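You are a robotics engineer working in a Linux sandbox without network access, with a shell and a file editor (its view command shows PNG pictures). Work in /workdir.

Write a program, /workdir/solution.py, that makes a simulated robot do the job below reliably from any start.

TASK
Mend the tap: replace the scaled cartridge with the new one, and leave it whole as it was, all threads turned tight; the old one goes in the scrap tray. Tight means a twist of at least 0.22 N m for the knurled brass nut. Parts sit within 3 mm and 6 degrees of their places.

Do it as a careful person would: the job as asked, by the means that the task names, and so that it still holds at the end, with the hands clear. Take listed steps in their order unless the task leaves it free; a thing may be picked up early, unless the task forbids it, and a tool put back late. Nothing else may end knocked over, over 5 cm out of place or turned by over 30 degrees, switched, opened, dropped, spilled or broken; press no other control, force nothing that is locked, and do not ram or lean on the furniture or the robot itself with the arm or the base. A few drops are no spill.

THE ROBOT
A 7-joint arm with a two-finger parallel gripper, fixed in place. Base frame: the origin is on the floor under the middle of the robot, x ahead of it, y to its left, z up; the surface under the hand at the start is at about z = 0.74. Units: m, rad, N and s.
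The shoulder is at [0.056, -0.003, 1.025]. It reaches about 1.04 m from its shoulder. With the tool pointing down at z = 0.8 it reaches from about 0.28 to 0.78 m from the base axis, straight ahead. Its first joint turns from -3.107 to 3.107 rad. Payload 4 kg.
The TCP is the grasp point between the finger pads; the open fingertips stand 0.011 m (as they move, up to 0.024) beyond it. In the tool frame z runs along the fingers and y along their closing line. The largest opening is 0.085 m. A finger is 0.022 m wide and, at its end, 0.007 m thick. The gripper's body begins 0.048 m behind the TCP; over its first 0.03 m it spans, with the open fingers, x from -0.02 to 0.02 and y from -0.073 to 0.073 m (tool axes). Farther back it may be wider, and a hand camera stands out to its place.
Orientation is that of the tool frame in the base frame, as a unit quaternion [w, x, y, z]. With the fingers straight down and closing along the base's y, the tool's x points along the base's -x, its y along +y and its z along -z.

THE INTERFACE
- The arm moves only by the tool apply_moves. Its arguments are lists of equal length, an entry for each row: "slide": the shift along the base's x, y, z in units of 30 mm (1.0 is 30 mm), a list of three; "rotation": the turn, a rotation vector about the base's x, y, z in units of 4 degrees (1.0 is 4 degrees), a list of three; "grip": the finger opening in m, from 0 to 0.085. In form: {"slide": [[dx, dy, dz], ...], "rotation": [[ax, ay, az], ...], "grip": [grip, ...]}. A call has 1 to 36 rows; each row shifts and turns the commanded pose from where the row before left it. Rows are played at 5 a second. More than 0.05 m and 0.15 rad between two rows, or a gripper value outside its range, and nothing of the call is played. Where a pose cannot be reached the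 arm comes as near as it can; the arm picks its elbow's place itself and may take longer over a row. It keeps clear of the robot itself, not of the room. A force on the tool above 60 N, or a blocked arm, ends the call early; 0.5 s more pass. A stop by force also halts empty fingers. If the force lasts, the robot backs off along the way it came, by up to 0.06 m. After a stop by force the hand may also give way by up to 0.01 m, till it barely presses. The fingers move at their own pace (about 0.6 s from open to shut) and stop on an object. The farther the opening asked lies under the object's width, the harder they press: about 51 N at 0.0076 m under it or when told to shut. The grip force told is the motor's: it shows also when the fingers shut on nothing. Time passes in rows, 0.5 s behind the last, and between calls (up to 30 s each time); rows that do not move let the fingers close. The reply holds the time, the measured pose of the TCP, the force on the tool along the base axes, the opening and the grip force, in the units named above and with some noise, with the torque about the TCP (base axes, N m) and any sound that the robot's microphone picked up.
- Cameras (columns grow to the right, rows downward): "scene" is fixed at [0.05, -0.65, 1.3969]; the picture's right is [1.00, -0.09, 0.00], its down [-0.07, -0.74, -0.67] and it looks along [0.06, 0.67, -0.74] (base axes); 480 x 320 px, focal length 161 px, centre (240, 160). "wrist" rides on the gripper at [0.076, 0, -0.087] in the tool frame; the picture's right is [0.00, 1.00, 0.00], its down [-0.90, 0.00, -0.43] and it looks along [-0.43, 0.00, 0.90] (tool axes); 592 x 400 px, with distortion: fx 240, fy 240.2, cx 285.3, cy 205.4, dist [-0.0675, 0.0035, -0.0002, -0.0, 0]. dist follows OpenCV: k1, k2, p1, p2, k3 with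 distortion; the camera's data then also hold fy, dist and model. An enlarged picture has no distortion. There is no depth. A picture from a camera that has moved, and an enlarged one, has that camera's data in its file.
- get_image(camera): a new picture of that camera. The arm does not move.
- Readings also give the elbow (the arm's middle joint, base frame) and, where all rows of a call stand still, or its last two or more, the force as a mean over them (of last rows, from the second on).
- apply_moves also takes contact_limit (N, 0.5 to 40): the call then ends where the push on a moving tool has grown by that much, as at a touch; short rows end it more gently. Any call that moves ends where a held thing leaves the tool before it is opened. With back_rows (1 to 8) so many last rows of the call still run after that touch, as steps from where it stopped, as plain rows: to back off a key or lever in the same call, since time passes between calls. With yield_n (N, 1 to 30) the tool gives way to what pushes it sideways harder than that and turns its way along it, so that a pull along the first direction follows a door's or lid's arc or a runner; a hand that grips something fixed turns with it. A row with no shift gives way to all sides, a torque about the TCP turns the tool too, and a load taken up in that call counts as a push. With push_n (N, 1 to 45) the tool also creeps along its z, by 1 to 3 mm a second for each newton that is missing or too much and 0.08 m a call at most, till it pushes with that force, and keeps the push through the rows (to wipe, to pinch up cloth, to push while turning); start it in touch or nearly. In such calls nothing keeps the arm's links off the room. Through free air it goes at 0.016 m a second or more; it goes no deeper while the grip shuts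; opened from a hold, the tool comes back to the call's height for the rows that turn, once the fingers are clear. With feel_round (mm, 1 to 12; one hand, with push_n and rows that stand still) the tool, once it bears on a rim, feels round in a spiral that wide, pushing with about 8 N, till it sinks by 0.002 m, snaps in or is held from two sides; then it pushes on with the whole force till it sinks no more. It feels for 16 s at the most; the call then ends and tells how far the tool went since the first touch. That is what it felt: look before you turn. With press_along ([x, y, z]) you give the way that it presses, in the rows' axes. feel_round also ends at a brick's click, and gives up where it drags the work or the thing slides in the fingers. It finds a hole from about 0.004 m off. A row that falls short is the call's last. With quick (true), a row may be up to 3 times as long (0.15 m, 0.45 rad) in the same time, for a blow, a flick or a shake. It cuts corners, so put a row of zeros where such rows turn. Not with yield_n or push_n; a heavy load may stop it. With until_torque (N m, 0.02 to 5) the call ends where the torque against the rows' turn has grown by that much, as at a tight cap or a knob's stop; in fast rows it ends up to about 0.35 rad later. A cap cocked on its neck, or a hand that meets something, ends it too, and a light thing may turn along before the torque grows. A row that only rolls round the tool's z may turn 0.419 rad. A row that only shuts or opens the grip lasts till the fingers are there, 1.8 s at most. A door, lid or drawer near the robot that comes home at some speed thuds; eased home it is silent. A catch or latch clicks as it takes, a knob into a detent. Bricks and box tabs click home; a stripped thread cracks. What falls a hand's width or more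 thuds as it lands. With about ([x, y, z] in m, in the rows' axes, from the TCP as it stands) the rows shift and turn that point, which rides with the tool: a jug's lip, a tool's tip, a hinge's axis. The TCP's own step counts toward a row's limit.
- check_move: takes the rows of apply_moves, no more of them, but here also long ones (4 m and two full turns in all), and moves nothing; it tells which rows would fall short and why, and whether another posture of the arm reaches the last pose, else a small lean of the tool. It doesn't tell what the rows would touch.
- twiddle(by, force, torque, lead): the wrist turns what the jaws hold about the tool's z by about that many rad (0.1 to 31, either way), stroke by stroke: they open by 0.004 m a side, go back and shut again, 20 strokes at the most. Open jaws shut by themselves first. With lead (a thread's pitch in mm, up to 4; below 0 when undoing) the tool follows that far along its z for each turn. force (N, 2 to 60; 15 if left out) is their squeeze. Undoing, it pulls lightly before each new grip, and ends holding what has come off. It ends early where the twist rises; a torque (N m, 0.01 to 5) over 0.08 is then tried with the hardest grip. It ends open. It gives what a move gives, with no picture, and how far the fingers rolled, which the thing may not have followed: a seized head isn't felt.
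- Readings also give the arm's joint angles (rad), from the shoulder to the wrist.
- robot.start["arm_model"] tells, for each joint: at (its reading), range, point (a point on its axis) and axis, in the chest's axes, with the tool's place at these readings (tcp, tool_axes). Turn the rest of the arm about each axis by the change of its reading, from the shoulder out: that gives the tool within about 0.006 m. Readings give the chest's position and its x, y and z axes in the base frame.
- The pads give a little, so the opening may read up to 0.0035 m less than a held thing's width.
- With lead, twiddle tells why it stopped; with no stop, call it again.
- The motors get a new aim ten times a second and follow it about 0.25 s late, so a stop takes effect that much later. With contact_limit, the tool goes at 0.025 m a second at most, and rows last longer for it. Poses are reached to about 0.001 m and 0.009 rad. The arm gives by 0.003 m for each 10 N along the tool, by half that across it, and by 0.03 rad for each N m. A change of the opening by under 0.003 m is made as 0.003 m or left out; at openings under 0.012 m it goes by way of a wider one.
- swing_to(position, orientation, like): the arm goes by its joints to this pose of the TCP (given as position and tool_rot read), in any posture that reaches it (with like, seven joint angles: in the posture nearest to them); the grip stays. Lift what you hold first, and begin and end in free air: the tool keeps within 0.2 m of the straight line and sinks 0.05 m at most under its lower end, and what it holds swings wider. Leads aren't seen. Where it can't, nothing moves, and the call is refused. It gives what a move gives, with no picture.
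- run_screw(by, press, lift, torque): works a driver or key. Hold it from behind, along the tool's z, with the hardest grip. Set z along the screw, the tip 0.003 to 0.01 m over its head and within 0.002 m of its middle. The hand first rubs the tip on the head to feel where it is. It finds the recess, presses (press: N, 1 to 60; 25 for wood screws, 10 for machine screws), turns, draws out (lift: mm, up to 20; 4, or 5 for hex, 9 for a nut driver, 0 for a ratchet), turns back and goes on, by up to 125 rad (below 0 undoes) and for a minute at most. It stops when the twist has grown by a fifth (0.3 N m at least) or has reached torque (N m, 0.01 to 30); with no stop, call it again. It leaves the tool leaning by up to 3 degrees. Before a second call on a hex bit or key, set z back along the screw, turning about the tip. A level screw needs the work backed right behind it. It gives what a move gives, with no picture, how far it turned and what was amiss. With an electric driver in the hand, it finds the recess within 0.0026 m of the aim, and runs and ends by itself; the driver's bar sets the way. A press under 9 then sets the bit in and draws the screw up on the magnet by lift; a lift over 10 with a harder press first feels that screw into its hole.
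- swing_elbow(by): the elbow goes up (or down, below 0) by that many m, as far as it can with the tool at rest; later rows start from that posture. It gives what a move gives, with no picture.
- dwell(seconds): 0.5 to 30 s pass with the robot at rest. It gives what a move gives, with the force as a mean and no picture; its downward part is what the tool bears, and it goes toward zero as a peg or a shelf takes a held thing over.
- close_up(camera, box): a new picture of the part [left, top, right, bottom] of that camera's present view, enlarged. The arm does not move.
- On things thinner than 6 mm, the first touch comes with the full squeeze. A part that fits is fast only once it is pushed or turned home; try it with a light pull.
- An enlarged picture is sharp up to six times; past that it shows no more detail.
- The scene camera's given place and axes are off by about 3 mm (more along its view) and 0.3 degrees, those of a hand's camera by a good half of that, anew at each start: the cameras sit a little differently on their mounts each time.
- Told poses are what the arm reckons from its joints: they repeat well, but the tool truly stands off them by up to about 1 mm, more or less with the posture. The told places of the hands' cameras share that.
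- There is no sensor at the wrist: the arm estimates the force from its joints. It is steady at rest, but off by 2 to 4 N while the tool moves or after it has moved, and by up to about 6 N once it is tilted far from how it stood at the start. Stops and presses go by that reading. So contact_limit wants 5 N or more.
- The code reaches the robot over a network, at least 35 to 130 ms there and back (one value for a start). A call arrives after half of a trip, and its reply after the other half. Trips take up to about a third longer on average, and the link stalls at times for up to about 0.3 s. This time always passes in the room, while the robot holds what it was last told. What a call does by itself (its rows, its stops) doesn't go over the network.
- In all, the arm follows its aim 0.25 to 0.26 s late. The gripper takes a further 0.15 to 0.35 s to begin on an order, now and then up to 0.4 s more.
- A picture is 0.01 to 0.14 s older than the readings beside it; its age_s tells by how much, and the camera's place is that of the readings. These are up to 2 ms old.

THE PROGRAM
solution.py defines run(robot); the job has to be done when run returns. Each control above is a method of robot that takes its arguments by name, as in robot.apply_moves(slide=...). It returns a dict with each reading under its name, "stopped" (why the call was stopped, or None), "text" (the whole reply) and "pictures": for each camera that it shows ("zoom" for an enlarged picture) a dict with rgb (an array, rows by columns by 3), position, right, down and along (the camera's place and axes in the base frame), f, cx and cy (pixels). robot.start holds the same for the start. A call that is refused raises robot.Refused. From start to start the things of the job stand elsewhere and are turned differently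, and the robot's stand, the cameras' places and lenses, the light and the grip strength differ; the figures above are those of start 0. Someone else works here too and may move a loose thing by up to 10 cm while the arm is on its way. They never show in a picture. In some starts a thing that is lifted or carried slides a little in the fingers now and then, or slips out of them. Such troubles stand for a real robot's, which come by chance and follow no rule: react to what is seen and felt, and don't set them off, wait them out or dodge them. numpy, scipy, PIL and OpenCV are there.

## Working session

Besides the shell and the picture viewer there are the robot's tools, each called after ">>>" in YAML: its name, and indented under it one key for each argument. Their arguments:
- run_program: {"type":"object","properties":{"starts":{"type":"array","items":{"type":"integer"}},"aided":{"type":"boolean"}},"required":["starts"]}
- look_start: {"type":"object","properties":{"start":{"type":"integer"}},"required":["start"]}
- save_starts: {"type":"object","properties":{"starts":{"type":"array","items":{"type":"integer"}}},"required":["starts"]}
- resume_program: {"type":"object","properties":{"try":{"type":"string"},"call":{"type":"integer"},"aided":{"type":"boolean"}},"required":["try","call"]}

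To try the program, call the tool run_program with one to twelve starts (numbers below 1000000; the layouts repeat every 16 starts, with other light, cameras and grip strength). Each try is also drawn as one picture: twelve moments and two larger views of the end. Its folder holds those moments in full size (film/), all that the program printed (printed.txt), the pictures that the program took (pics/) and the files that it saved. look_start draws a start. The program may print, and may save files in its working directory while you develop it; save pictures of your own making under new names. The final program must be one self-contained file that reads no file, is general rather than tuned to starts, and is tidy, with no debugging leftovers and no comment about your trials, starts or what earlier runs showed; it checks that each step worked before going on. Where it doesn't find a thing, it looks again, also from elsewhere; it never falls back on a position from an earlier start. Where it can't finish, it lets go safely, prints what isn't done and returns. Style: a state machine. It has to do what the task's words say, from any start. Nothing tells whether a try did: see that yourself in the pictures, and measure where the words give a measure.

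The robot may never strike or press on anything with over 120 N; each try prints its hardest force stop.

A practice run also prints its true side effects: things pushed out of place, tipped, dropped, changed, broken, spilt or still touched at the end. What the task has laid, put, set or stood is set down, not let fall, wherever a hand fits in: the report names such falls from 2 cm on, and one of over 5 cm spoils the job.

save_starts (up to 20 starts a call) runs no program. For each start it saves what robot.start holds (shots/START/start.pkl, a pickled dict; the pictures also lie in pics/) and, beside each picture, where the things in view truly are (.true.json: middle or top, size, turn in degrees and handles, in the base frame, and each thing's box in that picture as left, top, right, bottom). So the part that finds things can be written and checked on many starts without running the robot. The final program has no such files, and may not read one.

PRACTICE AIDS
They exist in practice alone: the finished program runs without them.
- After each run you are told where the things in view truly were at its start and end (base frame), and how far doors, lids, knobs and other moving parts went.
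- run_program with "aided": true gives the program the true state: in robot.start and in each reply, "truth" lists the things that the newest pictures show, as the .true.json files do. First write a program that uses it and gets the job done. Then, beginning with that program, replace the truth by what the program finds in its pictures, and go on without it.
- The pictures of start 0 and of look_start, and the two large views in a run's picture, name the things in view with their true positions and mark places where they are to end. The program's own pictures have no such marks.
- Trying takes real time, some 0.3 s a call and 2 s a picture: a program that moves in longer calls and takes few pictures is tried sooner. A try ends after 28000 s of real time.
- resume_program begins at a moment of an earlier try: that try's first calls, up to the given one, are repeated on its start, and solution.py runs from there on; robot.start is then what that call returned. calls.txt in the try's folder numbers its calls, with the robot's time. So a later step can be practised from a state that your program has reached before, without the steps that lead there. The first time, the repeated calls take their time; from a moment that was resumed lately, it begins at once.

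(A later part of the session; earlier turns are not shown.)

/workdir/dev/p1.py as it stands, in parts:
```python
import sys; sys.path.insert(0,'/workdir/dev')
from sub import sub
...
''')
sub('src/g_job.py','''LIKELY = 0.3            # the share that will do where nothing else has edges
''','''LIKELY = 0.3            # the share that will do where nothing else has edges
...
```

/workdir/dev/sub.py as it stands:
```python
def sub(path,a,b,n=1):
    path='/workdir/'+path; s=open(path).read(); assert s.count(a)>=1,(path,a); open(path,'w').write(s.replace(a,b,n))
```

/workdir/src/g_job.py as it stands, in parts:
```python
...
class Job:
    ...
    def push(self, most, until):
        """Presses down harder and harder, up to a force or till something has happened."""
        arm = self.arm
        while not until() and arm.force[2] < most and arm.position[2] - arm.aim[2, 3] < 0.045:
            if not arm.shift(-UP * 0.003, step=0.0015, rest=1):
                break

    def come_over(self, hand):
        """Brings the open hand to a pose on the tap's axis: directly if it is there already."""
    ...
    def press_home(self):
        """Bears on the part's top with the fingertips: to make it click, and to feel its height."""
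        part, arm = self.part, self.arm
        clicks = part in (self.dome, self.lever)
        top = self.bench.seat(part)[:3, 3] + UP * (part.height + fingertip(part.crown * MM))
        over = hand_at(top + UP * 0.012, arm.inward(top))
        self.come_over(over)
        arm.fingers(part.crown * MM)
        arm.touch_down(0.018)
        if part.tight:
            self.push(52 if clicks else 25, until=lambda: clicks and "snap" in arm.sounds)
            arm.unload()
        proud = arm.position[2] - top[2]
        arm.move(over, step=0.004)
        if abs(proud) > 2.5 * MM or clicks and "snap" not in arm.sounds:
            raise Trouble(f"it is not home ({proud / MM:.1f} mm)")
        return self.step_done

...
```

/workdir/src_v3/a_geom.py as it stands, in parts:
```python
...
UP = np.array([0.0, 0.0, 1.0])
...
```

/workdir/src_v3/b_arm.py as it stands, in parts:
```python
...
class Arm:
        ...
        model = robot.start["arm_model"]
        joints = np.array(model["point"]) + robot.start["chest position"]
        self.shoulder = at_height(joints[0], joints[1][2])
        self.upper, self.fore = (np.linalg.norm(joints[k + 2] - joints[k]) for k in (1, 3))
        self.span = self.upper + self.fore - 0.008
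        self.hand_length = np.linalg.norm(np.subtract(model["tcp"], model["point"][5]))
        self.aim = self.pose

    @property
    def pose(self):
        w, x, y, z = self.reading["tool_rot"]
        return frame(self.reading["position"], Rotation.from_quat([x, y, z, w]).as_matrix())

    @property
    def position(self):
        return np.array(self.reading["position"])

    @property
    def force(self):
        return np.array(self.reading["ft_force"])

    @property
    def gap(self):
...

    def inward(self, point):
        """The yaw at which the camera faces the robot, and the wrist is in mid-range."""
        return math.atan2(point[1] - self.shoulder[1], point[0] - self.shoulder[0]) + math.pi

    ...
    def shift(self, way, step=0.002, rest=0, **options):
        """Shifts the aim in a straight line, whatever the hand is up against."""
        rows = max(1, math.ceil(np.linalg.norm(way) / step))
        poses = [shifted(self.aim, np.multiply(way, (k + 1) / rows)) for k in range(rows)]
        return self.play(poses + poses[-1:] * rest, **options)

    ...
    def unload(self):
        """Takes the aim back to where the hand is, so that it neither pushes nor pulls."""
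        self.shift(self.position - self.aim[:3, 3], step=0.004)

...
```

```bash
cd /workdir && cat runs/042_start109/trace.txt | cut -c1-170; cat runs/042_start106/trace.txt | tail -22 | cut -c1-170
```

```text
survey lever #0 0s
measure_tap lever #6 12s
    tap (416.4 -488.0 740.0) y135.2 t0.0 mount [ 2.   0.3 -1.9] [ 0.12 -0.04  0.04]
map_bench lever #18 32s
    v03_fallen_new near [ 364. -312.  765.] (363.5 -306.4 740.9) y0.0 t0.4 0.46 
    v04_stand_new (363.0 -306.3 740.3) y-177.7 t0.0 0.84 
    tray (233.8 -614.1 744.0) y45.0 t0.0
grip_fitted lever #40 68s
     #51 heard: pop Fz 2.4
park lever #52 89s
    set down #53 (504.4 -320.0 740.0) y144.3 t0.0 r 0.55 twist -0 lean 42 roll 0
grip_fitted dome #60 105s
     #66 heard: pop Fz 1.5
park dome #67 120s
    set down #68 (600.4 -240.0 740.0) y165.5 t0.0 r 0.59 twist 0 lean 42 roll -0
grip_fitted limit ring #75 136s
     #77 out of reach, approached as far as the arm can: row 1 Fz -0.2
    v05_held_limit (415.2 -487.3 898.2) y135.2 t0.1 d 1.0 0.2 -0.1 0.75 
park limit ring #86 154s
    set down #87 (248.4 -400.0 740.0) y124.4 t0.0 r 0.44 twist 0 lean -0 roll 0
    v06_held_limit (247.9 -399.6 775.0) y124.1 t0.1 d 0.2 0.0 -0.2 0.76 
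grip_fitted nut #96 170s
unscrew nut #102 180s
     #106 stopped: it has come off its thread and is still held Fz -1.6
    tap (416.0 -487.4 740.0) y135.2 t0.0
    v07_held_nut (416.9 -487.6 902.1) y135.3 t0.9 d -0.5 0.3 -4.5 0.75 
park nut #111 313s
    set down #112 (152.4 -480.0 740.0) y-69.9 t0.0 r 0.49 twist 0 lean 0 roll -0
    v08_held_nut (152.8 -477.9 776.9) y-69.6 t0.1 d 0.1 0.0 -0.2 0.74 
grip_fitted old cartridge #121 335s
scrap old cartridge #137 358s
    set down #139 (227.8 -617.1 744.0) y-74.7 t0.0 r 0.64 twist 0 lean 42 roll 0
     #148 out of reach, approached as far as the arm can: row 1 Fz 1.7
locate new cartridge #150 377s
    v09_stand_new (363.0 -306.2 740.3) y-177.8 t0.0 0.84 
pick new cartridge #154 383s
    v10_held_new (364.5 -306.2 760.8) y-178.0 t0.1 d 0.1 -0.0 0.1 0.80 
fit new cartridge #163 397s
    v11_held_new (414.7 -487.1 851.7) y-44.5 t0.3 d -0.0 0.1 0.2 0.71 
press_home new cartridge #189 432s
locate nut #201 449s
    v12_stand_nut (153.9 -476.3 740.3) y-69.6 t0.0 0.80 
pick nut #205 455s
    v13_held_nut (154.4 -475.7 759.8) y-69.6 t0.1 d 0.9 0.2 0.0 0.70 
fit nut #214 468s
    v14_held_nut (416.0 -486.9 899.6) y-44.7 t0.1 d 0.1 0.1 -0.1 0.77 
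     #227 the tool went since the first touch: [0.0014, -0.0017, -0.0098] Fz 1.2
     #227 stopped in row 3: it sank and bears again, or is held from two sides; the commanded pose is now the measured one Fz 1.2
feel nut [0.0014, -0.0017, -0.0098]
screw_on nut #229 499s
     #235 stopped: the twist at the wrist rose to the torque asked for Fz -0.3
press_home nut #235 615s
locate limit ring #241 625s
    v15_stand_limit (248.2 -399.9 740.1) y124.0 t0.0 0.83 
pick limit ring #245 630s
    v16_held_limit (247.8 -398.9 760.2) y124.1 t0.2 d 1.2 0.2 0.2 0.79 
fit limit ring #254 642s
    v17_held_limit (415.3 -485.6 897.7) y135.3 t0.2 d 0.1 -0.0 -0.1 0.75 
press_home limit ring #268 662s
locate dome #274 671s
    v18_stand_dome (598.9 -239.0 739.9) y165.3 t0.0 1.00 
pick dome #278 677s
    v19_held_dome (598.3 -238.2 760.0) y165.3 t0.3 d 1.7 0.2 -0.2 0.91 
fit dome #287 689s
    v20_held_dome (416.0 -485.5 899.5) y135.4 t0.0 d 0.0 -0.1 -0.0 0.88 
     #300 the tool went since the first touch: [0.0012, -0.0007, -0.0177] Fz 1.5
     #300 stopped in row 3: it sank and bears again, or is held from two sides; the commanded pose is now the measured one Fz 1.5
feel dome [0.0012, -0.0007, -0.0177]
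press_home dome #302 715s
     #315 heard: snap Fz 34.7
     #317 stopped in row 3: the held thing left the tool; the commanded pose is now the measured one Fz -0.6
locate lever #319 739s
    v21_stand_lever (504.7 -320.2 740.1) y145.2 t0.0 0.71 
pick lever #323 745s
    v22_held_lever (504.5 -320.8 760.2) y145.2 t0.3 d 1.8 0.2 -0.7 0.71 
fit lever #332 758s
    v23_held_lever (415.6 -487.6 901.3) y135.3 t0.2 d -0.0 -0.1 0.0 0.65 
press_home lever #343 775s
     #357 heard: snap Fz 41.7
     #358 heard: pop Fz 1.3
     #359 heard: snap Fz -0.8
withdraw  #359 797s
END 800s 361 calls; steps left 0
press_home limit ring #269 659s
locate dome #275 668s
    v18_stand_dome (627.3 -173.6 739.8) y162.3 t0.0 0.98 
pick dome #279 673s
    v19_held_dome (626.6 -175.0 760.4) y162.3 t0.1 d 0.2 -0.3 -0.1 0.89 
fit dome #288 685s
    v20_held_dome (522.1 -453.3 899.5) y135.1 t0.2 d 0.0 -0.0 0.0 0.89 
press_home dome #302 708s
     #313 heard: snap Fz 25.4
locate lever #316 728s
    v21_stand_lever (577.7 -285.7 739.9) y150.8 t0.0 0.64 
pick lever #320 732s
    v22_held_lever (577.9 -285.9 760.4) y151.6 t1.0 d 0.2 -0.3 -1.0 0.76 
fit lever #329 744s
    v23_held_lever (523.1 -452.9 901.7) y135.8 t0.2 d -0.1 -0.1 0.2 0.73 
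     #342 the tool went since the first touch: [-0.0003, 0.0004, 0.0003] Fz -3.1
     #342 stopped in row 3: it sank and bears again, or is held from two sides; the commanded pose is now the measured one Fz -3.1
feel lever [-0.0003, 0.0004, 0.0003]
press_home lever #344 770s
     #354 heard: snap Fz 21.7
withdraw  #356 786s
END 791s 358 calls; steps left 0
```

```bash
cd /workdir && awk '$1>=333 && $1<=361' runs/042_start109/log.txt | cut -c1-230; echo; awk '$1>=303 && $1<=319' runs/042_start109/log.txt | cut -c1-230; grep -H "heard: pop" runs/04[12]*/trace.txt | awk -F'#' '{split($2,a," "); if (a[1]>160) print}'
```

```text
333 apply_moves  d 0.0 0.0 140.3 p 504.5 -320.7 923.9 F 0.0 -0.2 -1.3 M 0.0 -0.28 -0.1 g 46.8 50N j3 0.11
334 apply_moves  d -89.1 -166.4 0.0 p 415.7 -488.1 924.0 F -1.3 1.3 -1.3 M -0.35 -0.23 -0.02 g 46.8 50N j3 0.16
335 dwell {'seconds': 0.6} d 0.0 0.0 0.0 p 416.0 -487.9 924.1 F -1.0 1.5 -1.3 M -0.36 -0.19 -0.03 g 46.8 50N j3 0.16
337 apply_moves  d -0.0 -0.1 -9.9 p 416.3 -488.0 914.3 F -1.8 0.3 -0.6 M -0.15 -0.28 0.01 g 46.8 50N j3 0.16
338 dwell {'seconds': 0.6} d 0.0 0.0 0.0 p 416.1 -487.9 914.5 F -1.6 0.2 -0.5 M -0.15 -0.25 0.0 g 46.8 50N j3 0.16
339 apply_moves  d -1.0 1.5 0.0 p 415.1 -486.2 914.6 F 0.4 1.1 -0.8 M -0.3 0.0 -0.03 g 46.8 50N j3 0.16
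340 dwell {'seconds': 0.6} d 0.0 0.0 0.0 p 415.1 -486.3 914.3 F 0.5 0.9 -0.7 M -0.26 0.0 -0.04 g 46.8 50N j3 0.16
341 apply_moves {'contact_limit': 6} d 0.0 0.0 -29.0 p 416.2 -487.3 895.4 F 1.2 -1.4 0.7 M -0.09 -0.19 0.07 g 46.8 51N j3 0.16 stopped in row 12: the force on the tool changed by as much as was asked; the commanded pose now lies o
342 apply_moves  d 2.1 -2.5 0.0 p 416.4 -487.5 895.2 F -1.5 1.6 1.3 M -0.07 -0.06 0.1 g 46.8 50N j3 0.16
343 apply_moves  d 0.0 0.0 0.0 p 416.9 -488.3 895.5 F 1.2 0.8 -0.2 M -0.09 0.09 0.04 g 73.2 0N j3 0.16
344 apply_moves {'contact_limit': 12} d 0.0 0.0 33.3 p 417.1 -488.6 929.2 F -1.1 0.3 -1.4 M -0.02 -0.15 0.05 g 73.2 0N j3 0.16
345 apply_moves  d -0.2 -0.1 0.0 p 417.0 -488.7 929.2 F 0.7 1.6 -0.5 M -0.36 0.08 0.06 g 73.2 0N j3 0.20
346 apply_moves  d 0.0 0.0 0.0 p 416.9 -488.8 929.1 F 0.5 1.7 -0.5 M -0.41 0.07 0.06 g 0.0 41N j3 0.20
347 apply_moves {'contact_limit': 6} d 0.0 0.0 -18.0 p 416.8 -488.5 918.8 F 0.5 -0.3 1.2 M -0.16 0.03 0.11 g 0.0 41N j3 0.20 stopped in row 7: the force on the tool changed by as much as was asked; the commanded pose now lies on t
348 apply_moves  d 0.0 0.0 -3.0 p 416.8 -488.5 918.7 F -0.2 0.8 5.0 M -0.12 0.09 0.13 g 0.0 41N j3 0.20
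349 apply_moves  d 0.0 0.0 -3.0 p 416.8 -488.5 918.7 F -0.9 1.9 9.5 M -0.06 0.13 0.12 g 0.0 41N j3 0.20
350 apply_moves  d 0.0 0.0 -3.0 p 416.8 -488.5 918.6 F -1.7 2.9 13.7 M 0.02 0.16 0.13 g 0.0 40N j3 0.20
351 apply_moves  d 0.0 0.0 -3.0 p 416.7 -488.5 918.6 F -2.6 4.1 17.7 M 0.04 0.18 0.16 g 0.0 40N j3 0.20
352 apply_moves  d 0.0 0.0 -3.0 p 416.7 -488.5 918.6 F -3.3 5.4 21.8 M 0.09 0.23 0.13 g 0.0 41N j3 0.20
353 apply_moves  d 0.0 0.0 -3.0 p 416.7 -488.5 918.5 F -4.2 6.4 26.0 M 0.12 0.25 0.14 g 0.0 41N j3 0.20
354 apply_moves  d 0.0 0.0 -3.0 p 416.7 -488.5 918.5 F -4.9 7.3 30.1 M 0.2 0.32 0.14 g 0.0 41N j3 0.20
355 apply_moves  d 0.0 0.0 -3.0 p 416.7 -488.5 918.4 F -5.7 8.5 34.1 M 0.24 0.31 0.15 g 0.0 41N j3 0.20
356 apply_moves  d 0.0 0.0 -3.0 p 416.6 -488.5 918.3 F -6.4 9.7 38.3 M 0.26 0.36 0.15 g 0.0 41N j3 0.20
357 apply_moves  d 0.0 0.0 -3.0 p 416.8 -488.0 917.5 F -7.3 10.7 41.7 M 0.37 0.37 0.13 g 0.0 41N j3 0.20 heard: snap
358 apply_moves  d 0.8 -0.6 28.7 p 417.3 -489.7 917.3 F -0.3 0.7 1.3 M -0.21 -0.07 0.11 g 0.0 41N j3 0.20 heard: pop
359 apply_moves  d -0.8 0.6 11.2 p 416.8 -489.5 929.4 F -0.4 0.3 -0.8 M -0.24 -0.11 0.03 g 0.0 41N j3 0.20 heard: snap
360 apply_moves  d 0.0 0.0 0.0 p 416.9 -488.8 928.2 F -0.3 0.4 0.4 M -0.33 -0.06 -0.01 g 84.9 0N j3 0.20
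361 apply_moves  d -108.4 148.2 111.3 p 307.9 -340.3 1039.8 F -0.1 2.2 -0.1 M -0.38 -0.15 -0.04 g 84.9 0N j3 0.22

303 apply_moves {'contact_limit': 12} d 0.0 0.0 49.1 p 416.5 -487.6 902.3 F 0.2 1.4 0.1 M -0.29 0.06 -0.03 g 80.3 0N j3 0.19
304 apply_moves  d -0.4 0.1 0.0 p 416.3 -487.3 901.9 F -0.6 0.8 0.3 M -0.23 -0.09 -0.05 g 80.3 0N j3 0.19
305 apply_moves  d 0.0 0.0 0.0 p 416.1 -487.7 902.2 F -1.2 0.5 0.0 M -0.21 -0.2 -0.03 g 30.7 0N j3 0.19
306 apply_moves {'contact_limit': 6} d 0.0 0.0 -18.0 p 416.2 -488.4 891.7 F -1.5 0.7 0.6 M -0.08 -0.23 0.06 g 30.7 0N j3 0.19 stopped in row 9: the force on the tool changed by as much as was asked; the commanded pose now lies on 
307 apply_moves  d 0.0 0.0 -3.0 p 416.1 -488.4 891.5 F -1.2 0.1 4.4 M -0.03 -0.33 0.07 g 30.7 0N j3 0.19
308 apply_moves  d 0.0 0.0 -3.0 p 416.5 -488.6 891.4 F -2.8 1.9 8.5 M 0.01 -0.32 0.05 g 30.7 1N j3 0.19
309 apply_moves  d 0.0 0.0 -3.0 p 416.5 -488.6 891.2 F -1.8 2.0 13.0 M 0.02 -0.24 0.06 g 30.7 2N j3 0.19
310 apply_moves  d 0.0 0.0 -3.0 p 416.8 -488.4 890.9 F -2.8 3.4 17.4 M 0.05 -0.26 0.06 g 31.3 2N j3 0.19
311 apply_moves  d 0.0 0.0 -3.0 p 417.0 -488.4 890.7 F -3.8 4.6 21.6 M 0.06 -0.23 0.06 g 31.3 3N j3 0.19
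312 apply_moves  d 0.0 0.0 -3.0 p 417.2 -488.7 890.6 F -4.1 5.2 24.3 M 0.07 -0.18 0.06 g 31.6 4N j3 0.19
313 apply_moves  d 0.0 0.0 -3.0 p 417.6 -488.8 890.3 F -3.8 5.6 28.4 M 0.14 -0.07 0.05 g 31.6 5N j3 0.19
314 apply_moves  d 0.0 0.0 -3.0 p 417.6 -488.7 890.2 F -4.6 6.0 32.1 M 0.15 -0.01 0.04 g 31.9 6N j3 0.19
315 apply_moves  d 0.0 0.0 -3.0 p 416.7 -488.6 890.0 F -5.9 9.0 34.7 M 0.13 0.05 0.06 g 30.1 9N j3 0.18 heard: snap
316 apply_moves  d 0.7 -1.2 25.3 p 417.2 -489.1 890.4 F 0.1 1.2 1.9 M -0.16 -0.03 0.02 g 28.5 1N j3 0.19
317 apply_moves  d -0.7 1.2 12.4 p 416.7 -488.5 896.6 F -1.3 0.7 -0.6 M -0.22 -0.35 0.02 g 28.5 0N j3 0.19 stopped in row 3: the held thing left the tool; the commanded pose is now the measured one
318 apply_moves  d -0.7 1.1 5.8 p 415.5 -487.4 902.1 F 0.1 1.7 -0.9 M -0.38 -0.13 0.01 g 31.3 0N j3 0.19
319 apply_moves  d 0.0 0.0 21.6 p 415.4 -487.8 924.4 F -0.6 -0.2 -0.4 M -0.05 -0.17 -0.02 g 31.3 0N j3 0.19
runs/041_start97/trace.txt:     #386 heard: pop Fz 2.4
runs/042_start109/trace.txt:     #358 heard: pop Fz 1.3
```

```bash
cd /workdir && awk '$1>=215 && $1<=229' runs/042_start109/log.txt | cut -c1-230; echo; awk '$1>=219 && $1<=233' runs/042_start110/log.txt | cut -c1-230; echo; awk '$1>=215 && $1<=229' runs/042_start111/log.txt | cut -c1-230;  echo; awk '$1>=331 && $1<=356' runs/042_start106/log.txt | cut -c1-230
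```

```text
215 apply_moves  d 0.0 0.0 140.1 p 155.4 -476.5 923.5 F -0.8 -0.4 -0.6 M 0.1 -0.35 -0.02 g 48.0 50N j3 0.25
216 apply_moves  d 262.1 -10.7 0.0 p 416.9 -487.0 923.6 F -0.5 0.6 -2.9 M 0.02 -0.14 -0.05 g 48.0 50N j3 0.13
217 dwell {'seconds': 0.6} d 0.0 0.0 0.0 p 416.9 -487.1 923.4 F -0.4 0.7 -2.6 M 0.0 -0.16 -0.06 g 48.0 50N j3 0.13
219 apply_moves  d 0.0 0.1 -8.8 p 417.1 -487.2 915.0 F -2.0 0.7 0.8 M -0.07 -0.35 -0.04 g 48.0 50N j3 0.13
220 dwell {'seconds': 0.6} d 0.0 0.0 0.0 p 417.0 -487.3 914.3 F -1.4 1.1 0.8 M -0.13 -0.25 -0.05 g 48.0 50N j3 0.13
221 apply_moves  d -1.3 0.6 0.0 p 415.1 -486.7 915.1 F -0.4 -0.5 0.1 M 0.08 -0.12 -0.1 g 48.0 50N j3 0.13
222 dwell {'seconds': 0.6} d 0.0 0.0 0.0 p 415.3 -486.6 915.0 F 0.5 -0.5 -0.4 M 0.08 -0.03 -0.08 g 48.0 51N j3 0.14
223 apply_moves  d 0.4 -0.1 0.0 p 416.6 -486.9 914.5 F 0.0 -0.2 -0.9 M 0.08 -0.11 -0.08 g 48.0 50N j3 0.14
224 dwell {'seconds': 0.6} d 0.0 0.0 0.0 p 416.5 -486.9 914.7 F 0.0 -0.3 -0.8 M 0.09 -0.12 -0.08 g 48.0 50N j3 0.14
225 apply_moves  d -0.8 0.2 0.0 p 415.6 -486.5 914.5 F -0.3 0.8 -0.4 M 0.02 -0.16 -0.08 g 48.0 50N j3 0.14
226 apply_moves {'contact_limit': 6} d 0.0 0.0 -66.7 p 415.3 -486.5 870.6 F 1.0 0.9 1.8 M -0.12 0.02 0.06 g 48.0 50N j3 0.13 stopped in row 26: the force on the tool changed by as much as was asked; the commanded pose now lies on 
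227 apply_moves {'push_n': 10, 'feel_round': 3, 'press_along': [0, 0, -1]} d 0.0 0.0 0.0 p 416.9 -488.0 860.7 F -0.7 -0.1 1.2 M -0.04 -0.18 0.09 g 48.0 51N j3 0.13 the tool went since the first touch: [0.0014, -0.0017, -0.0098] st
228 apply_moves  d 0.0 0.0 0.0 p 416.9 -488.0 860.7 F -0.5 0.1 0.8 M -0.02 -0.2 0.12 g 48.0 50N j3 0.13
229 apply_moves  d 0.0 0.0 0.0 p 416.9 -488.0 860.7 F -0.7 0.6 0.9 M -0.05 -0.21 0.09 g 74.4 0N j3 0.13

219 apply_moves  d 0.0 0.0 140.1 p 233.3 -447.2 922.8 F 0.5 -1.6 -2.1 M 0.19 -0.04 0.05 g 48.0 50N j3 0.43
220 apply_moves  d 184.0 -41.6 0.0 p 417.7 -488.6 922.3 F 0.5 -0.9 -1.3 M 0.14 0.07 0.22 g 48.0 49N j3 0.33
221 dwell {'seconds': 0.6} d 0.0 0.0 0.0 p 416.9 -488.5 922.8 F 0.3 -0.4 -1.3 M 0.09 0.05 0.23 g 48.0 49N j3 0.33
223 apply_moves  d -0.0 -0.0 -9.5 p 416.8 -487.8 913.6 F -0.1 -0.4 -1.7 M 0.04 -0.23 0.25 g 48.0 49N j3 0.33
224 dwell {'seconds': 0.6} d 0.0 0.0 0.0 p 416.8 -488.8 913.4 F 0.0 -0.4 -1.4 M 0.06 -0.19 0.24 g 48.0 49N j3 0.33
225 apply_moves  d -0.7 -0.2 0.0 p 416.9 -488.8 913.4 F -0.1 -0.3 -1.4 M 0.06 -0.19 0.24 g 48.0 49N j3 0.33
226 dwell {'seconds': 0.6} d 0.0 0.0 0.0 p 416.9 -488.8 913.4 F -0.1 -0.3 -1.4 M 0.05 -0.19 0.24 g 48.0 49N j3 0.33
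227 apply_moves  d -0.8 -0.2 0.0 p 416.0 -489.4 913.0 F -0.1 -0.1 -1.3 M 0.06 -0.15 0.23 g 48.0 49N j3 0.33
228 dwell {'seconds': 0.6} d 0.0 0.0 0.0 p 416.1 -489.4 913.0 F -0.1 -0.1 -1.4 M 0.07 -0.16 0.23 g 48.0 49N j3 0.33
229 apply_moves  d 0.0 0.4 0.0 p 415.6 -488.3 913.8 F 0.6 -0.4 -1.6 M 0.12 -0.06 0.22 g 48.0 49N j3 0.33
230 apply_moves {'contact_limit': 6} d 0.0 0.0 -66.7 p 415.4 -488.9 869.8 F -0.5 0.4 0.3 M -0.02 -0.13 0.23 g 48.0 49N j3 0.32 stopped in row 25: the force on the tool changed by as much as was asked; the commanded pose now lies o
231 apply_moves {'push_n': 10, 'feel_round': 3, 'press_along': [0, 0, -1]} d 0.0 0.0 0.0 p 417.3 -488.2 859.6 F -1.7 -1.8 -0.6 M 0.35 -0.1 0.06 g 48.0 49N j3 0.32 the tool went since the first touch: [0.0019, 0.0007, -0.0103] stop
232 apply_moves  d 0.0 0.0 0.0 p 417.3 -488.2 859.6 F -1.1 -1.7 -0.9 M 0.36 -0.09 0.06 g 48.0 49N j3 0.32
233 apply_moves  d 0.0 0.0 0.0 p 417.3 -488.2 859.6 F -0.6 -1.1 -1.0 M 0.31 -0.1 0.07 g 74.4 0N j3 0.32

215 apply_moves  d 0.0 0.0 140.3 p 211.8 -402.5 925.0 F -0.8 0.7 -3.0 M -0.06 -0.12 -0.04 g 48.9 39N j3 0.35
216 apply_moves  d 167.7 -119.7 0.0 p 380.3 -522.3 924.2 F -0.4 1.1 -1.5 M -0.26 0.39 0.28 g 48.9 39N j3 0.28
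217 dwell {'seconds': 0.6} d 0.0 0.0 0.0 p 379.8 -522.2 924.4 F -0.4 1.2 -1.2 M -0.24 0.36 0.25 g 48.9 39N j3 0.28
219 apply_moves  d -0.1 0.1 -10.2 p 380.0 -522.6 914.4 F -1.1 0.0 -1.9 M -0.1 0.02 0.23 g 48.9 39N j3 0.28
220 dwell {'seconds': 0.6} d 0.0 0.0 0.0 p 379.9 -522.4 914.2 F -1.2 -0.1 -2.2 M -0.03 -0.04 0.23 g 48.9 40N j3 0.28
221 apply_moves  d 0.9 -0.2 0.0 p 381.5 -522.6 913.9 F -1.1 -0.3 -2.5 M -0.05 -0.08 0.22 g 48.9 39N j3 0.28
222 dwell {'seconds': 0.6} d 0.0 0.0 0.0 p 381.3 -522.6 914.1 F -1.2 -0.3 -2.5 M -0.05 -0.08 0.21 g 48.9 40N j3 0.28
223 apply_moves  d -0.5 0.0 0.0 p 381.3 -522.6 914.0 F -1.1 -0.3 -2.5 M -0.05 -0.08 0.2 g 48.9 40N j3 0.28
224 dwell {'seconds': 0.6} d 0.0 0.0 0.0 p 381.3 -522.6 914.0 F -1.3 -0.2 -2.5 M -0.07 -0.12 0.2 g 48.9 40N j3 0.28
225 apply_moves  d -0.5 0.0 0.0 p 380.4 -523.2 913.9 F -1.1 0.0 -1.7 M -0.1 -0.03 0.25 g 48.9 39N j3 0.28
226 apply_moves {'contact_limit': 6} d 0.0 0.0 -66.7 p 380.1 -523.0 869.3 F 0.5 0.8 -2.3 M -0.11 0.43 0.11 g 48.9 39N j3 0.27 stopped in row 26: the force on the tool changed by as much as was asked; the commanded pose now lies on
227 apply_moves {'push_n': 10, 'feel_round': 3, 'press_along': [0, 0, -1]} d 0.0 0.0 0.0 p 381.3 -522.8 859.7 F 1.4 0.3 -0.8 M -0.1 0.39 0.08 g 48.9 39N j3 0.26 the tool went since the first touch: [0.0013, 0.0001, -0.0096] stoppe
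228 apply_moves  d 0.0 0.0 0.0 p 381.3 -522.8 859.7 F 1.2 0.4 -1.5 M -0.13 0.4 0.07 g 48.9 40N j3 0.26
229 apply_moves  d 0.0 0.0 0.0 p 381.3 -522.7 859.7 F 0.8 0.2 -1.7 M -0.11 0.39 0.07 g 75.3 0N j3 0.26

331 apply_moves  d -55.3 -167.4 0.0 p 523.4 -452.7 924.6 F 1.6 1.2 -4.4 M -0.01 0.18 -0.32 g 46.7 39N j3 0.15
332 dwell {'seconds': 0.6} d 0.0 0.0 0.0 p 523.4 -452.4 924.7 F 1.7 1.3 -4.4 M -0.04 0.18 -0.33 g 46.7 39N j3 0.15
334 apply_moves  d -0.0 -0.1 -9.8 p 523.6 -452.8 915.5 F 0.5 -0.3 -3.1 M 0.26 0.02 -0.21 g 46.7 39N j3 0.15
335 dwell {'seconds': 0.6} d 0.0 0.0 0.0 p 523.3 -452.9 915.2 F 0.9 -0.2 -3.2 M 0.23 0.11 -0.17 g 46.7 39N j3 0.15
336 apply_moves  d -0.4 0.0 0.0 p 523.3 -452.9 915.1 F 1.0 -0.2 -3.1 M 0.23 0.12 -0.17 g 46.7 39N j3 0.15
337 dwell {'seconds': 0.6} d 0.0 0.0 0.0 p 523.3 -452.9 915.1 F 1.0 -0.1 -3.2 M 0.22 0.12 -0.17 g 46.7 39N j3 0.15
338 apply_moves  d -0.4 0.0 0.0 p 522.3 -452.4 914.4 F 1.3 0.2 -3.9 M 0.19 0.16 -0.21 g 46.7 39N j3 0.15
339 dwell {'seconds': 0.6} d 0.0 0.0 0.0 p 522.3 -452.3 914.7 F 1.2 0.4 -3.9 M 0.13 0.14 -0.22 g 46.7 39N j3 0.15
340 apply_moves  d 0.6 -0.6 0.0 p 523.1 -453.6 915.1 F 1.6 0.5 -4.2 M 0.12 0.18 -0.22 g 46.7 39N j3 0.15
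341 apply_moves {'contact_limit': 6} d 0.0 0.0 -29.0 p 523.5 -452.9 904.1 F 1.2 0.0 -1.9 M 0.14 -0.05 -0.15 g 46.7 39N j3 0.15 stopped in row 8: the force on the tool changed by as much as was asked; the commanded pose now lies on
342 apply_moves {'push_n': 10, 'feel_round': 3, 'press_along': [0, 0, -1]} d 0.0 0.0 0.0 p 523.1 -452.6 895.4 F 0.1 1.4 -3.1 M 0.06 -0.27 -0.17 g 46.7 39N j3 0.15 the tool went since the first touch: [-0.0003, 0.0004, 0.0003] stop
343 apply_moves  d 0.0 0.0 0.0 p 523.1 -452.6 895.4 F 0.1 0.9 -3.9 M 0.04 -0.26 -0.17 g 46.7 39N j3 0.15
344 apply_moves  d 0.0 0.0 0.0 p 523.1 -452.6 895.5 F -0.6 0.7 -2.4 M 0.08 -0.3 -0.14 g 73.2 0N j3 0.15
345 apply_moves {'contact_limit': 12} d 0.0 0.0 33.3 p 522.8 -452.1 928.7 F 0.1 0.0 -2.7 M 0.12 -0.07 -0.32 g 73.2 0N j3 0.15
346 apply_moves  d 0.1 -0.2 0.0 p 523.2 -452.7 928.9 F 1.1 0.4 -0.9 M 0.15 0.04 -0.22 g 73.2 0N j3 0.14
347 apply_moves  d 0.0 0.0 0.0 p 522.7 -452.8 928.7 F 1.1 0.7 -0.7 M 0.11 0.05 -0.2 g 0.0 36N j3 0.15
348 apply_moves {'contact_limit': 6} d 0.0 0.0 -18.0 p 523.6 -452.3 918.7 F -0.9 -0.4 1.0 M 0.19 -0.21 -0.06 g 0.0 39N j3 0.14 stopped in row 8: the force on the tool changed by as much as was asked; the commanded pose now lies on
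349 apply_moves  d 0.0 0.0 -3.0 p 523.4 -452.2 918.6 F -0.3 -0.7 4.0 M 0.2 -0.22 -0.07 g 0.0 38N j3 0.14
350 apply_moves  d 0.0 0.0 -3.0 p 523.6 -452.3 918.5 F -2.1 0.9 8.2 M 0.25 -0.15 -0.07 g 0.0 39N j3 0.14
351 apply_moves  d 0.0 0.0 -3.0 p 523.7 -452.3 918.4 F -2.9 1.5 11.9 M 0.34 -0.1 -0.05 g 0.0 39N j3 0.14
352 apply_moves  d 0.0 0.0 -3.0 p 523.7 -452.3 918.4 F -3.7 2.5 15.7 M 0.39 0.02 -0.06 g 0.0 40N j3 0.14
353 apply_moves  d 0.0 0.0 -3.0 p 523.6 -452.2 918.3 F -3.1 2.4 18.9 M 0.4 0.01 -0.05 g 0.0 39N j3 0.14
354 apply_moves  d 0.0 0.0 -3.0 p 523.2 -452.2 917.5 F -4.8 5.5 21.7 M 0.49 0.06 0.0 g 0.0 39N j3 0.14 heard: snap
355 apply_moves  d -0.0 0.6 16.8 p 523.2 -452.2 917.6 F 0.1 -0.3 0.1 M 0.3 -0.08 0.02 g 0.0 35N j3 0.14
356 apply_moves  d 0.0 -0.6 11.2 p 523.2 -452.3 928.3 F -0.1 0.0 -2.0 M 0.15 -0.16 -0.3 g 0.0 35N j3 0.15
```

```bash
cd /workdir && awk '$1>=372 && $1<=392' runs/041_start97/log.txt | cut -c1-200; grep -H "heard" runs/0[34]*/log.txt | grep -v "heard: snap$" | sed 's/\/log.txt//' | awk '{n=split($0,a,"heard:"); print $1, a[n]}' | awk -F: '{c[$1]=c[$1]" #"$2} END{for(k in c) print k, c[k]}' | sort | cut -c1-220 | tail -32
```

```text
372 apply_moves  d 0.0 0.0 0.0 p 558.1 -486.4 928.4 F -1.9 0.5 1.8 M -0.01 -0.11 -0.03 g 0.0 39N j3 0.14
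373 apply_moves {'contact_limit': 6} d 0.0 0.0 -18.0 p 558.1 -486.3 918.8 F -1.8 0.3 3.3 M 0.04 -0.05 0.07 g 0.0 39N j3 0.14 stopped in row 9: the force on the tool changed by as much as was asked; th
374 apply_moves  d 0.0 0.0 -3.0 p 558.2 -486.5 918.8 F -2.1 0.5 6.0 M 0.05 -0.02 0.06 g 0.0 44N j3 0.14
375 apply_moves  d 0.0 0.0 -3.0 p 558.1 -486.5 918.7 F -2.8 0.9 9.6 M 0.07 -0.02 0.07 g 0.0 44N j3 0.14
376 apply_moves  d 0.0 0.0 -3.0 p 558.1 -486.5 918.7 F -3.0 1.1 13.2 M 0.1 0.01 0.06 g 0.0 44N j3 0.14
377 apply_moves  d 0.0 0.0 -3.0 p 558.0 -486.4 918.6 F -3.3 1.4 16.6 M 0.14 0.06 0.07 g 0.0 44N j3 0.14
378 apply_moves  d 0.0 0.0 -3.0 p 558.0 -486.4 918.6 F -4.2 2.3 20.1 M 0.17 0.09 0.06 g 0.0 44N j3 0.14
379 apply_moves  d 0.0 0.0 -3.0 p 558.0 -486.4 918.6 F -5.0 3.1 23.5 M 0.22 0.15 0.06 g 0.0 44N j3 0.14
380 apply_moves  d 0.0 0.0 -3.0 p 558.0 -486.4 918.5 F -5.9 3.9 26.8 M 0.24 0.17 0.06 g 0.0 44N j3 0.14
381 apply_moves  d 0.0 0.0 -3.0 p 558.0 -486.4 918.5 F -6.5 4.6 30.0 M 0.25 0.2 0.07 g 0.0 44N j3 0.14
382 apply_moves  d 0.0 0.0 -3.0 p 557.9 -486.3 918.4 F -7.2 5.0 33.4 M 0.28 0.2 0.07 g 0.0 44N j3 0.14
383 apply_moves  d 0.0 0.0 -3.0 p 558.1 -486.3 918.3 F -8.2 6.4 36.8 M 0.27 0.24 0.06 g 0.0 44N j3 0.14
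384 apply_moves  d 0.0 0.0 -3.0 p 558.1 -486.2 918.2 F -9.4 7.3 39.3 M 0.29 0.23 0.07 g 0.0 44N j3 0.14
385 apply_moves  d 0.0 0.0 -3.0 p 557.5 -486.2 917.7 F -8.1 6.1 42.8 M 0.42 0.33 0.03 g 0.0 44N j3 0.14 heard: snap
386 apply_moves  d -0.7 1.9 34.9 p 557.4 -484.4 917.9 F -1.1 -0.1 2.4 M 0.03 -0.13 -0.22 g 0.0 39N j3 0.14 heard: pop
387 apply_moves  d 0.7 -1.9 11.0 p 557.5 -487.4 928.2 F -1.2 0.3 1.6 M -0.1 -0.01 -0.14 g 0.0 39N j3 0.14 heard: snap
388 apply_moves  d 0.0 0.0 0.0 p 558.0 -486.6 928.7 F -0.9 1.1 1.7 M -0.32 0.01 -0.1 g 85.2 0N j3 0.14
389 apply_moves  d -197.8 194.6 111.3 p 358.9 -290.9 1039.8 F -1.0 -0.8 1.0 M 0.15 -0.22 -0.01 g 85.2 0N j3 0.14
runs/030_start2  #42  pop #53  thud #78  pop #83  thud #109  thud stopped in row 8 #134  thud #173  thud stopped in row 3
runs/030_start3  #38  pop #43  thud #70  pop
runs/030_start4  #40  pop
runs/030_start5  #38  pop #52  thud #77  pop #81  thud #116  thud
runs/030_start8  #39  pop #69  pop #101  thud
runs/031_start1  #57  pop #73  pop
runs/031_start12  #44  pop #58  pop
runs/031_start7  #46  pop #62  pop #66  thud stopped in row 7
runs/032_start2  #56  pop #60  thud #198  pop #402  thud #444  thud stopped in row 4 #618  thud #619  thud, thud
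runs/032_start3  #51  pop #54  thud
runs/032_start5  #53  pop #68  pop
runs/032_start9  #56  pop #74  pop #121  thud
runs/033_start0  #51  pop #66  pop #557  thud
runs/033_start3  #51  pop #54  thud #198  pop #272  thud
runs/033_start5  #52  pop #67  pop #142  thud #143  thud
runs/033_start8  #54  pop #70  pop #118  thud #320  thud
runs/041_start100  #50  pop #66  pop
runs/041_start101  #50  pop #66  pop
runs/041_start102  #52  pop #67  pop
runs/041_start103  #52  pop #68  pop
runs/041_start96  #53  pop #70  pop
runs/041_start97  #51  pop #67  pop #386  pop
runs/041_start98  #53  pop #68  pop
runs/041_start99  #51  pop #68  pop
runs/042_start104  #52  pop #66  pop
runs/042_start105  #53  pop #68  pop
runs/042_start106  #51  pop #67  pop
runs/042_start107  #51  pop #66  pop
runs/042_start108  #50  pop #65  pop
runs/042_start109  #51  pop #66  pop #358  pop
runs/042_start110  #51  pop #68  pop
runs/042_start111  #52  pop #70  pop
```

```bash
cd /workdir && cat > dev/p2.py <<'EOF'
import sys; sys.path.insert(0,'/workdir/dev')
from sub import sub
sub('src/b_arm.py','''    def inward(self, point):
''','''    @property
    def clicked(self):
        """Whether a part has been heard to snap home, and not to pop out since."""
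        return self.sounds.rfind("snap") > self.sounds.rfind("pop")

    def inward(self, point):
''')
sub('src/g_job.py','''        """Presses down harder and harder, up to a force or till something has happened."""
''','''        """Presses down harder and harder, up to a force or till something has happened, and eases
        off straight up."""
''')
sub('src/g_job.py','''step=0.0015, rest=1):
                break
''','''step=0.0015, rest=1):
                break
        arm.shift(UP * (arm.position[2] - arm.aim[2, 3]), step=0.004)
''')
sub('src/g_job.py','''until=lambda: clicks and "snap" in arm.sounds)
            arm.unload()
''','''until=lambda: clicks and arm.clicked)
''')
sub('src/g_job.py','''clicks and "snap" not in arm.sounds:''','''clicks and not arm.clicked:''')
EOF
python3 dev/p2.py && dev/build.sh dev/tail.py && awk 'length>100{print FILENAME": "FNR}' src/*.py
```

```text
1974 solution.py
```

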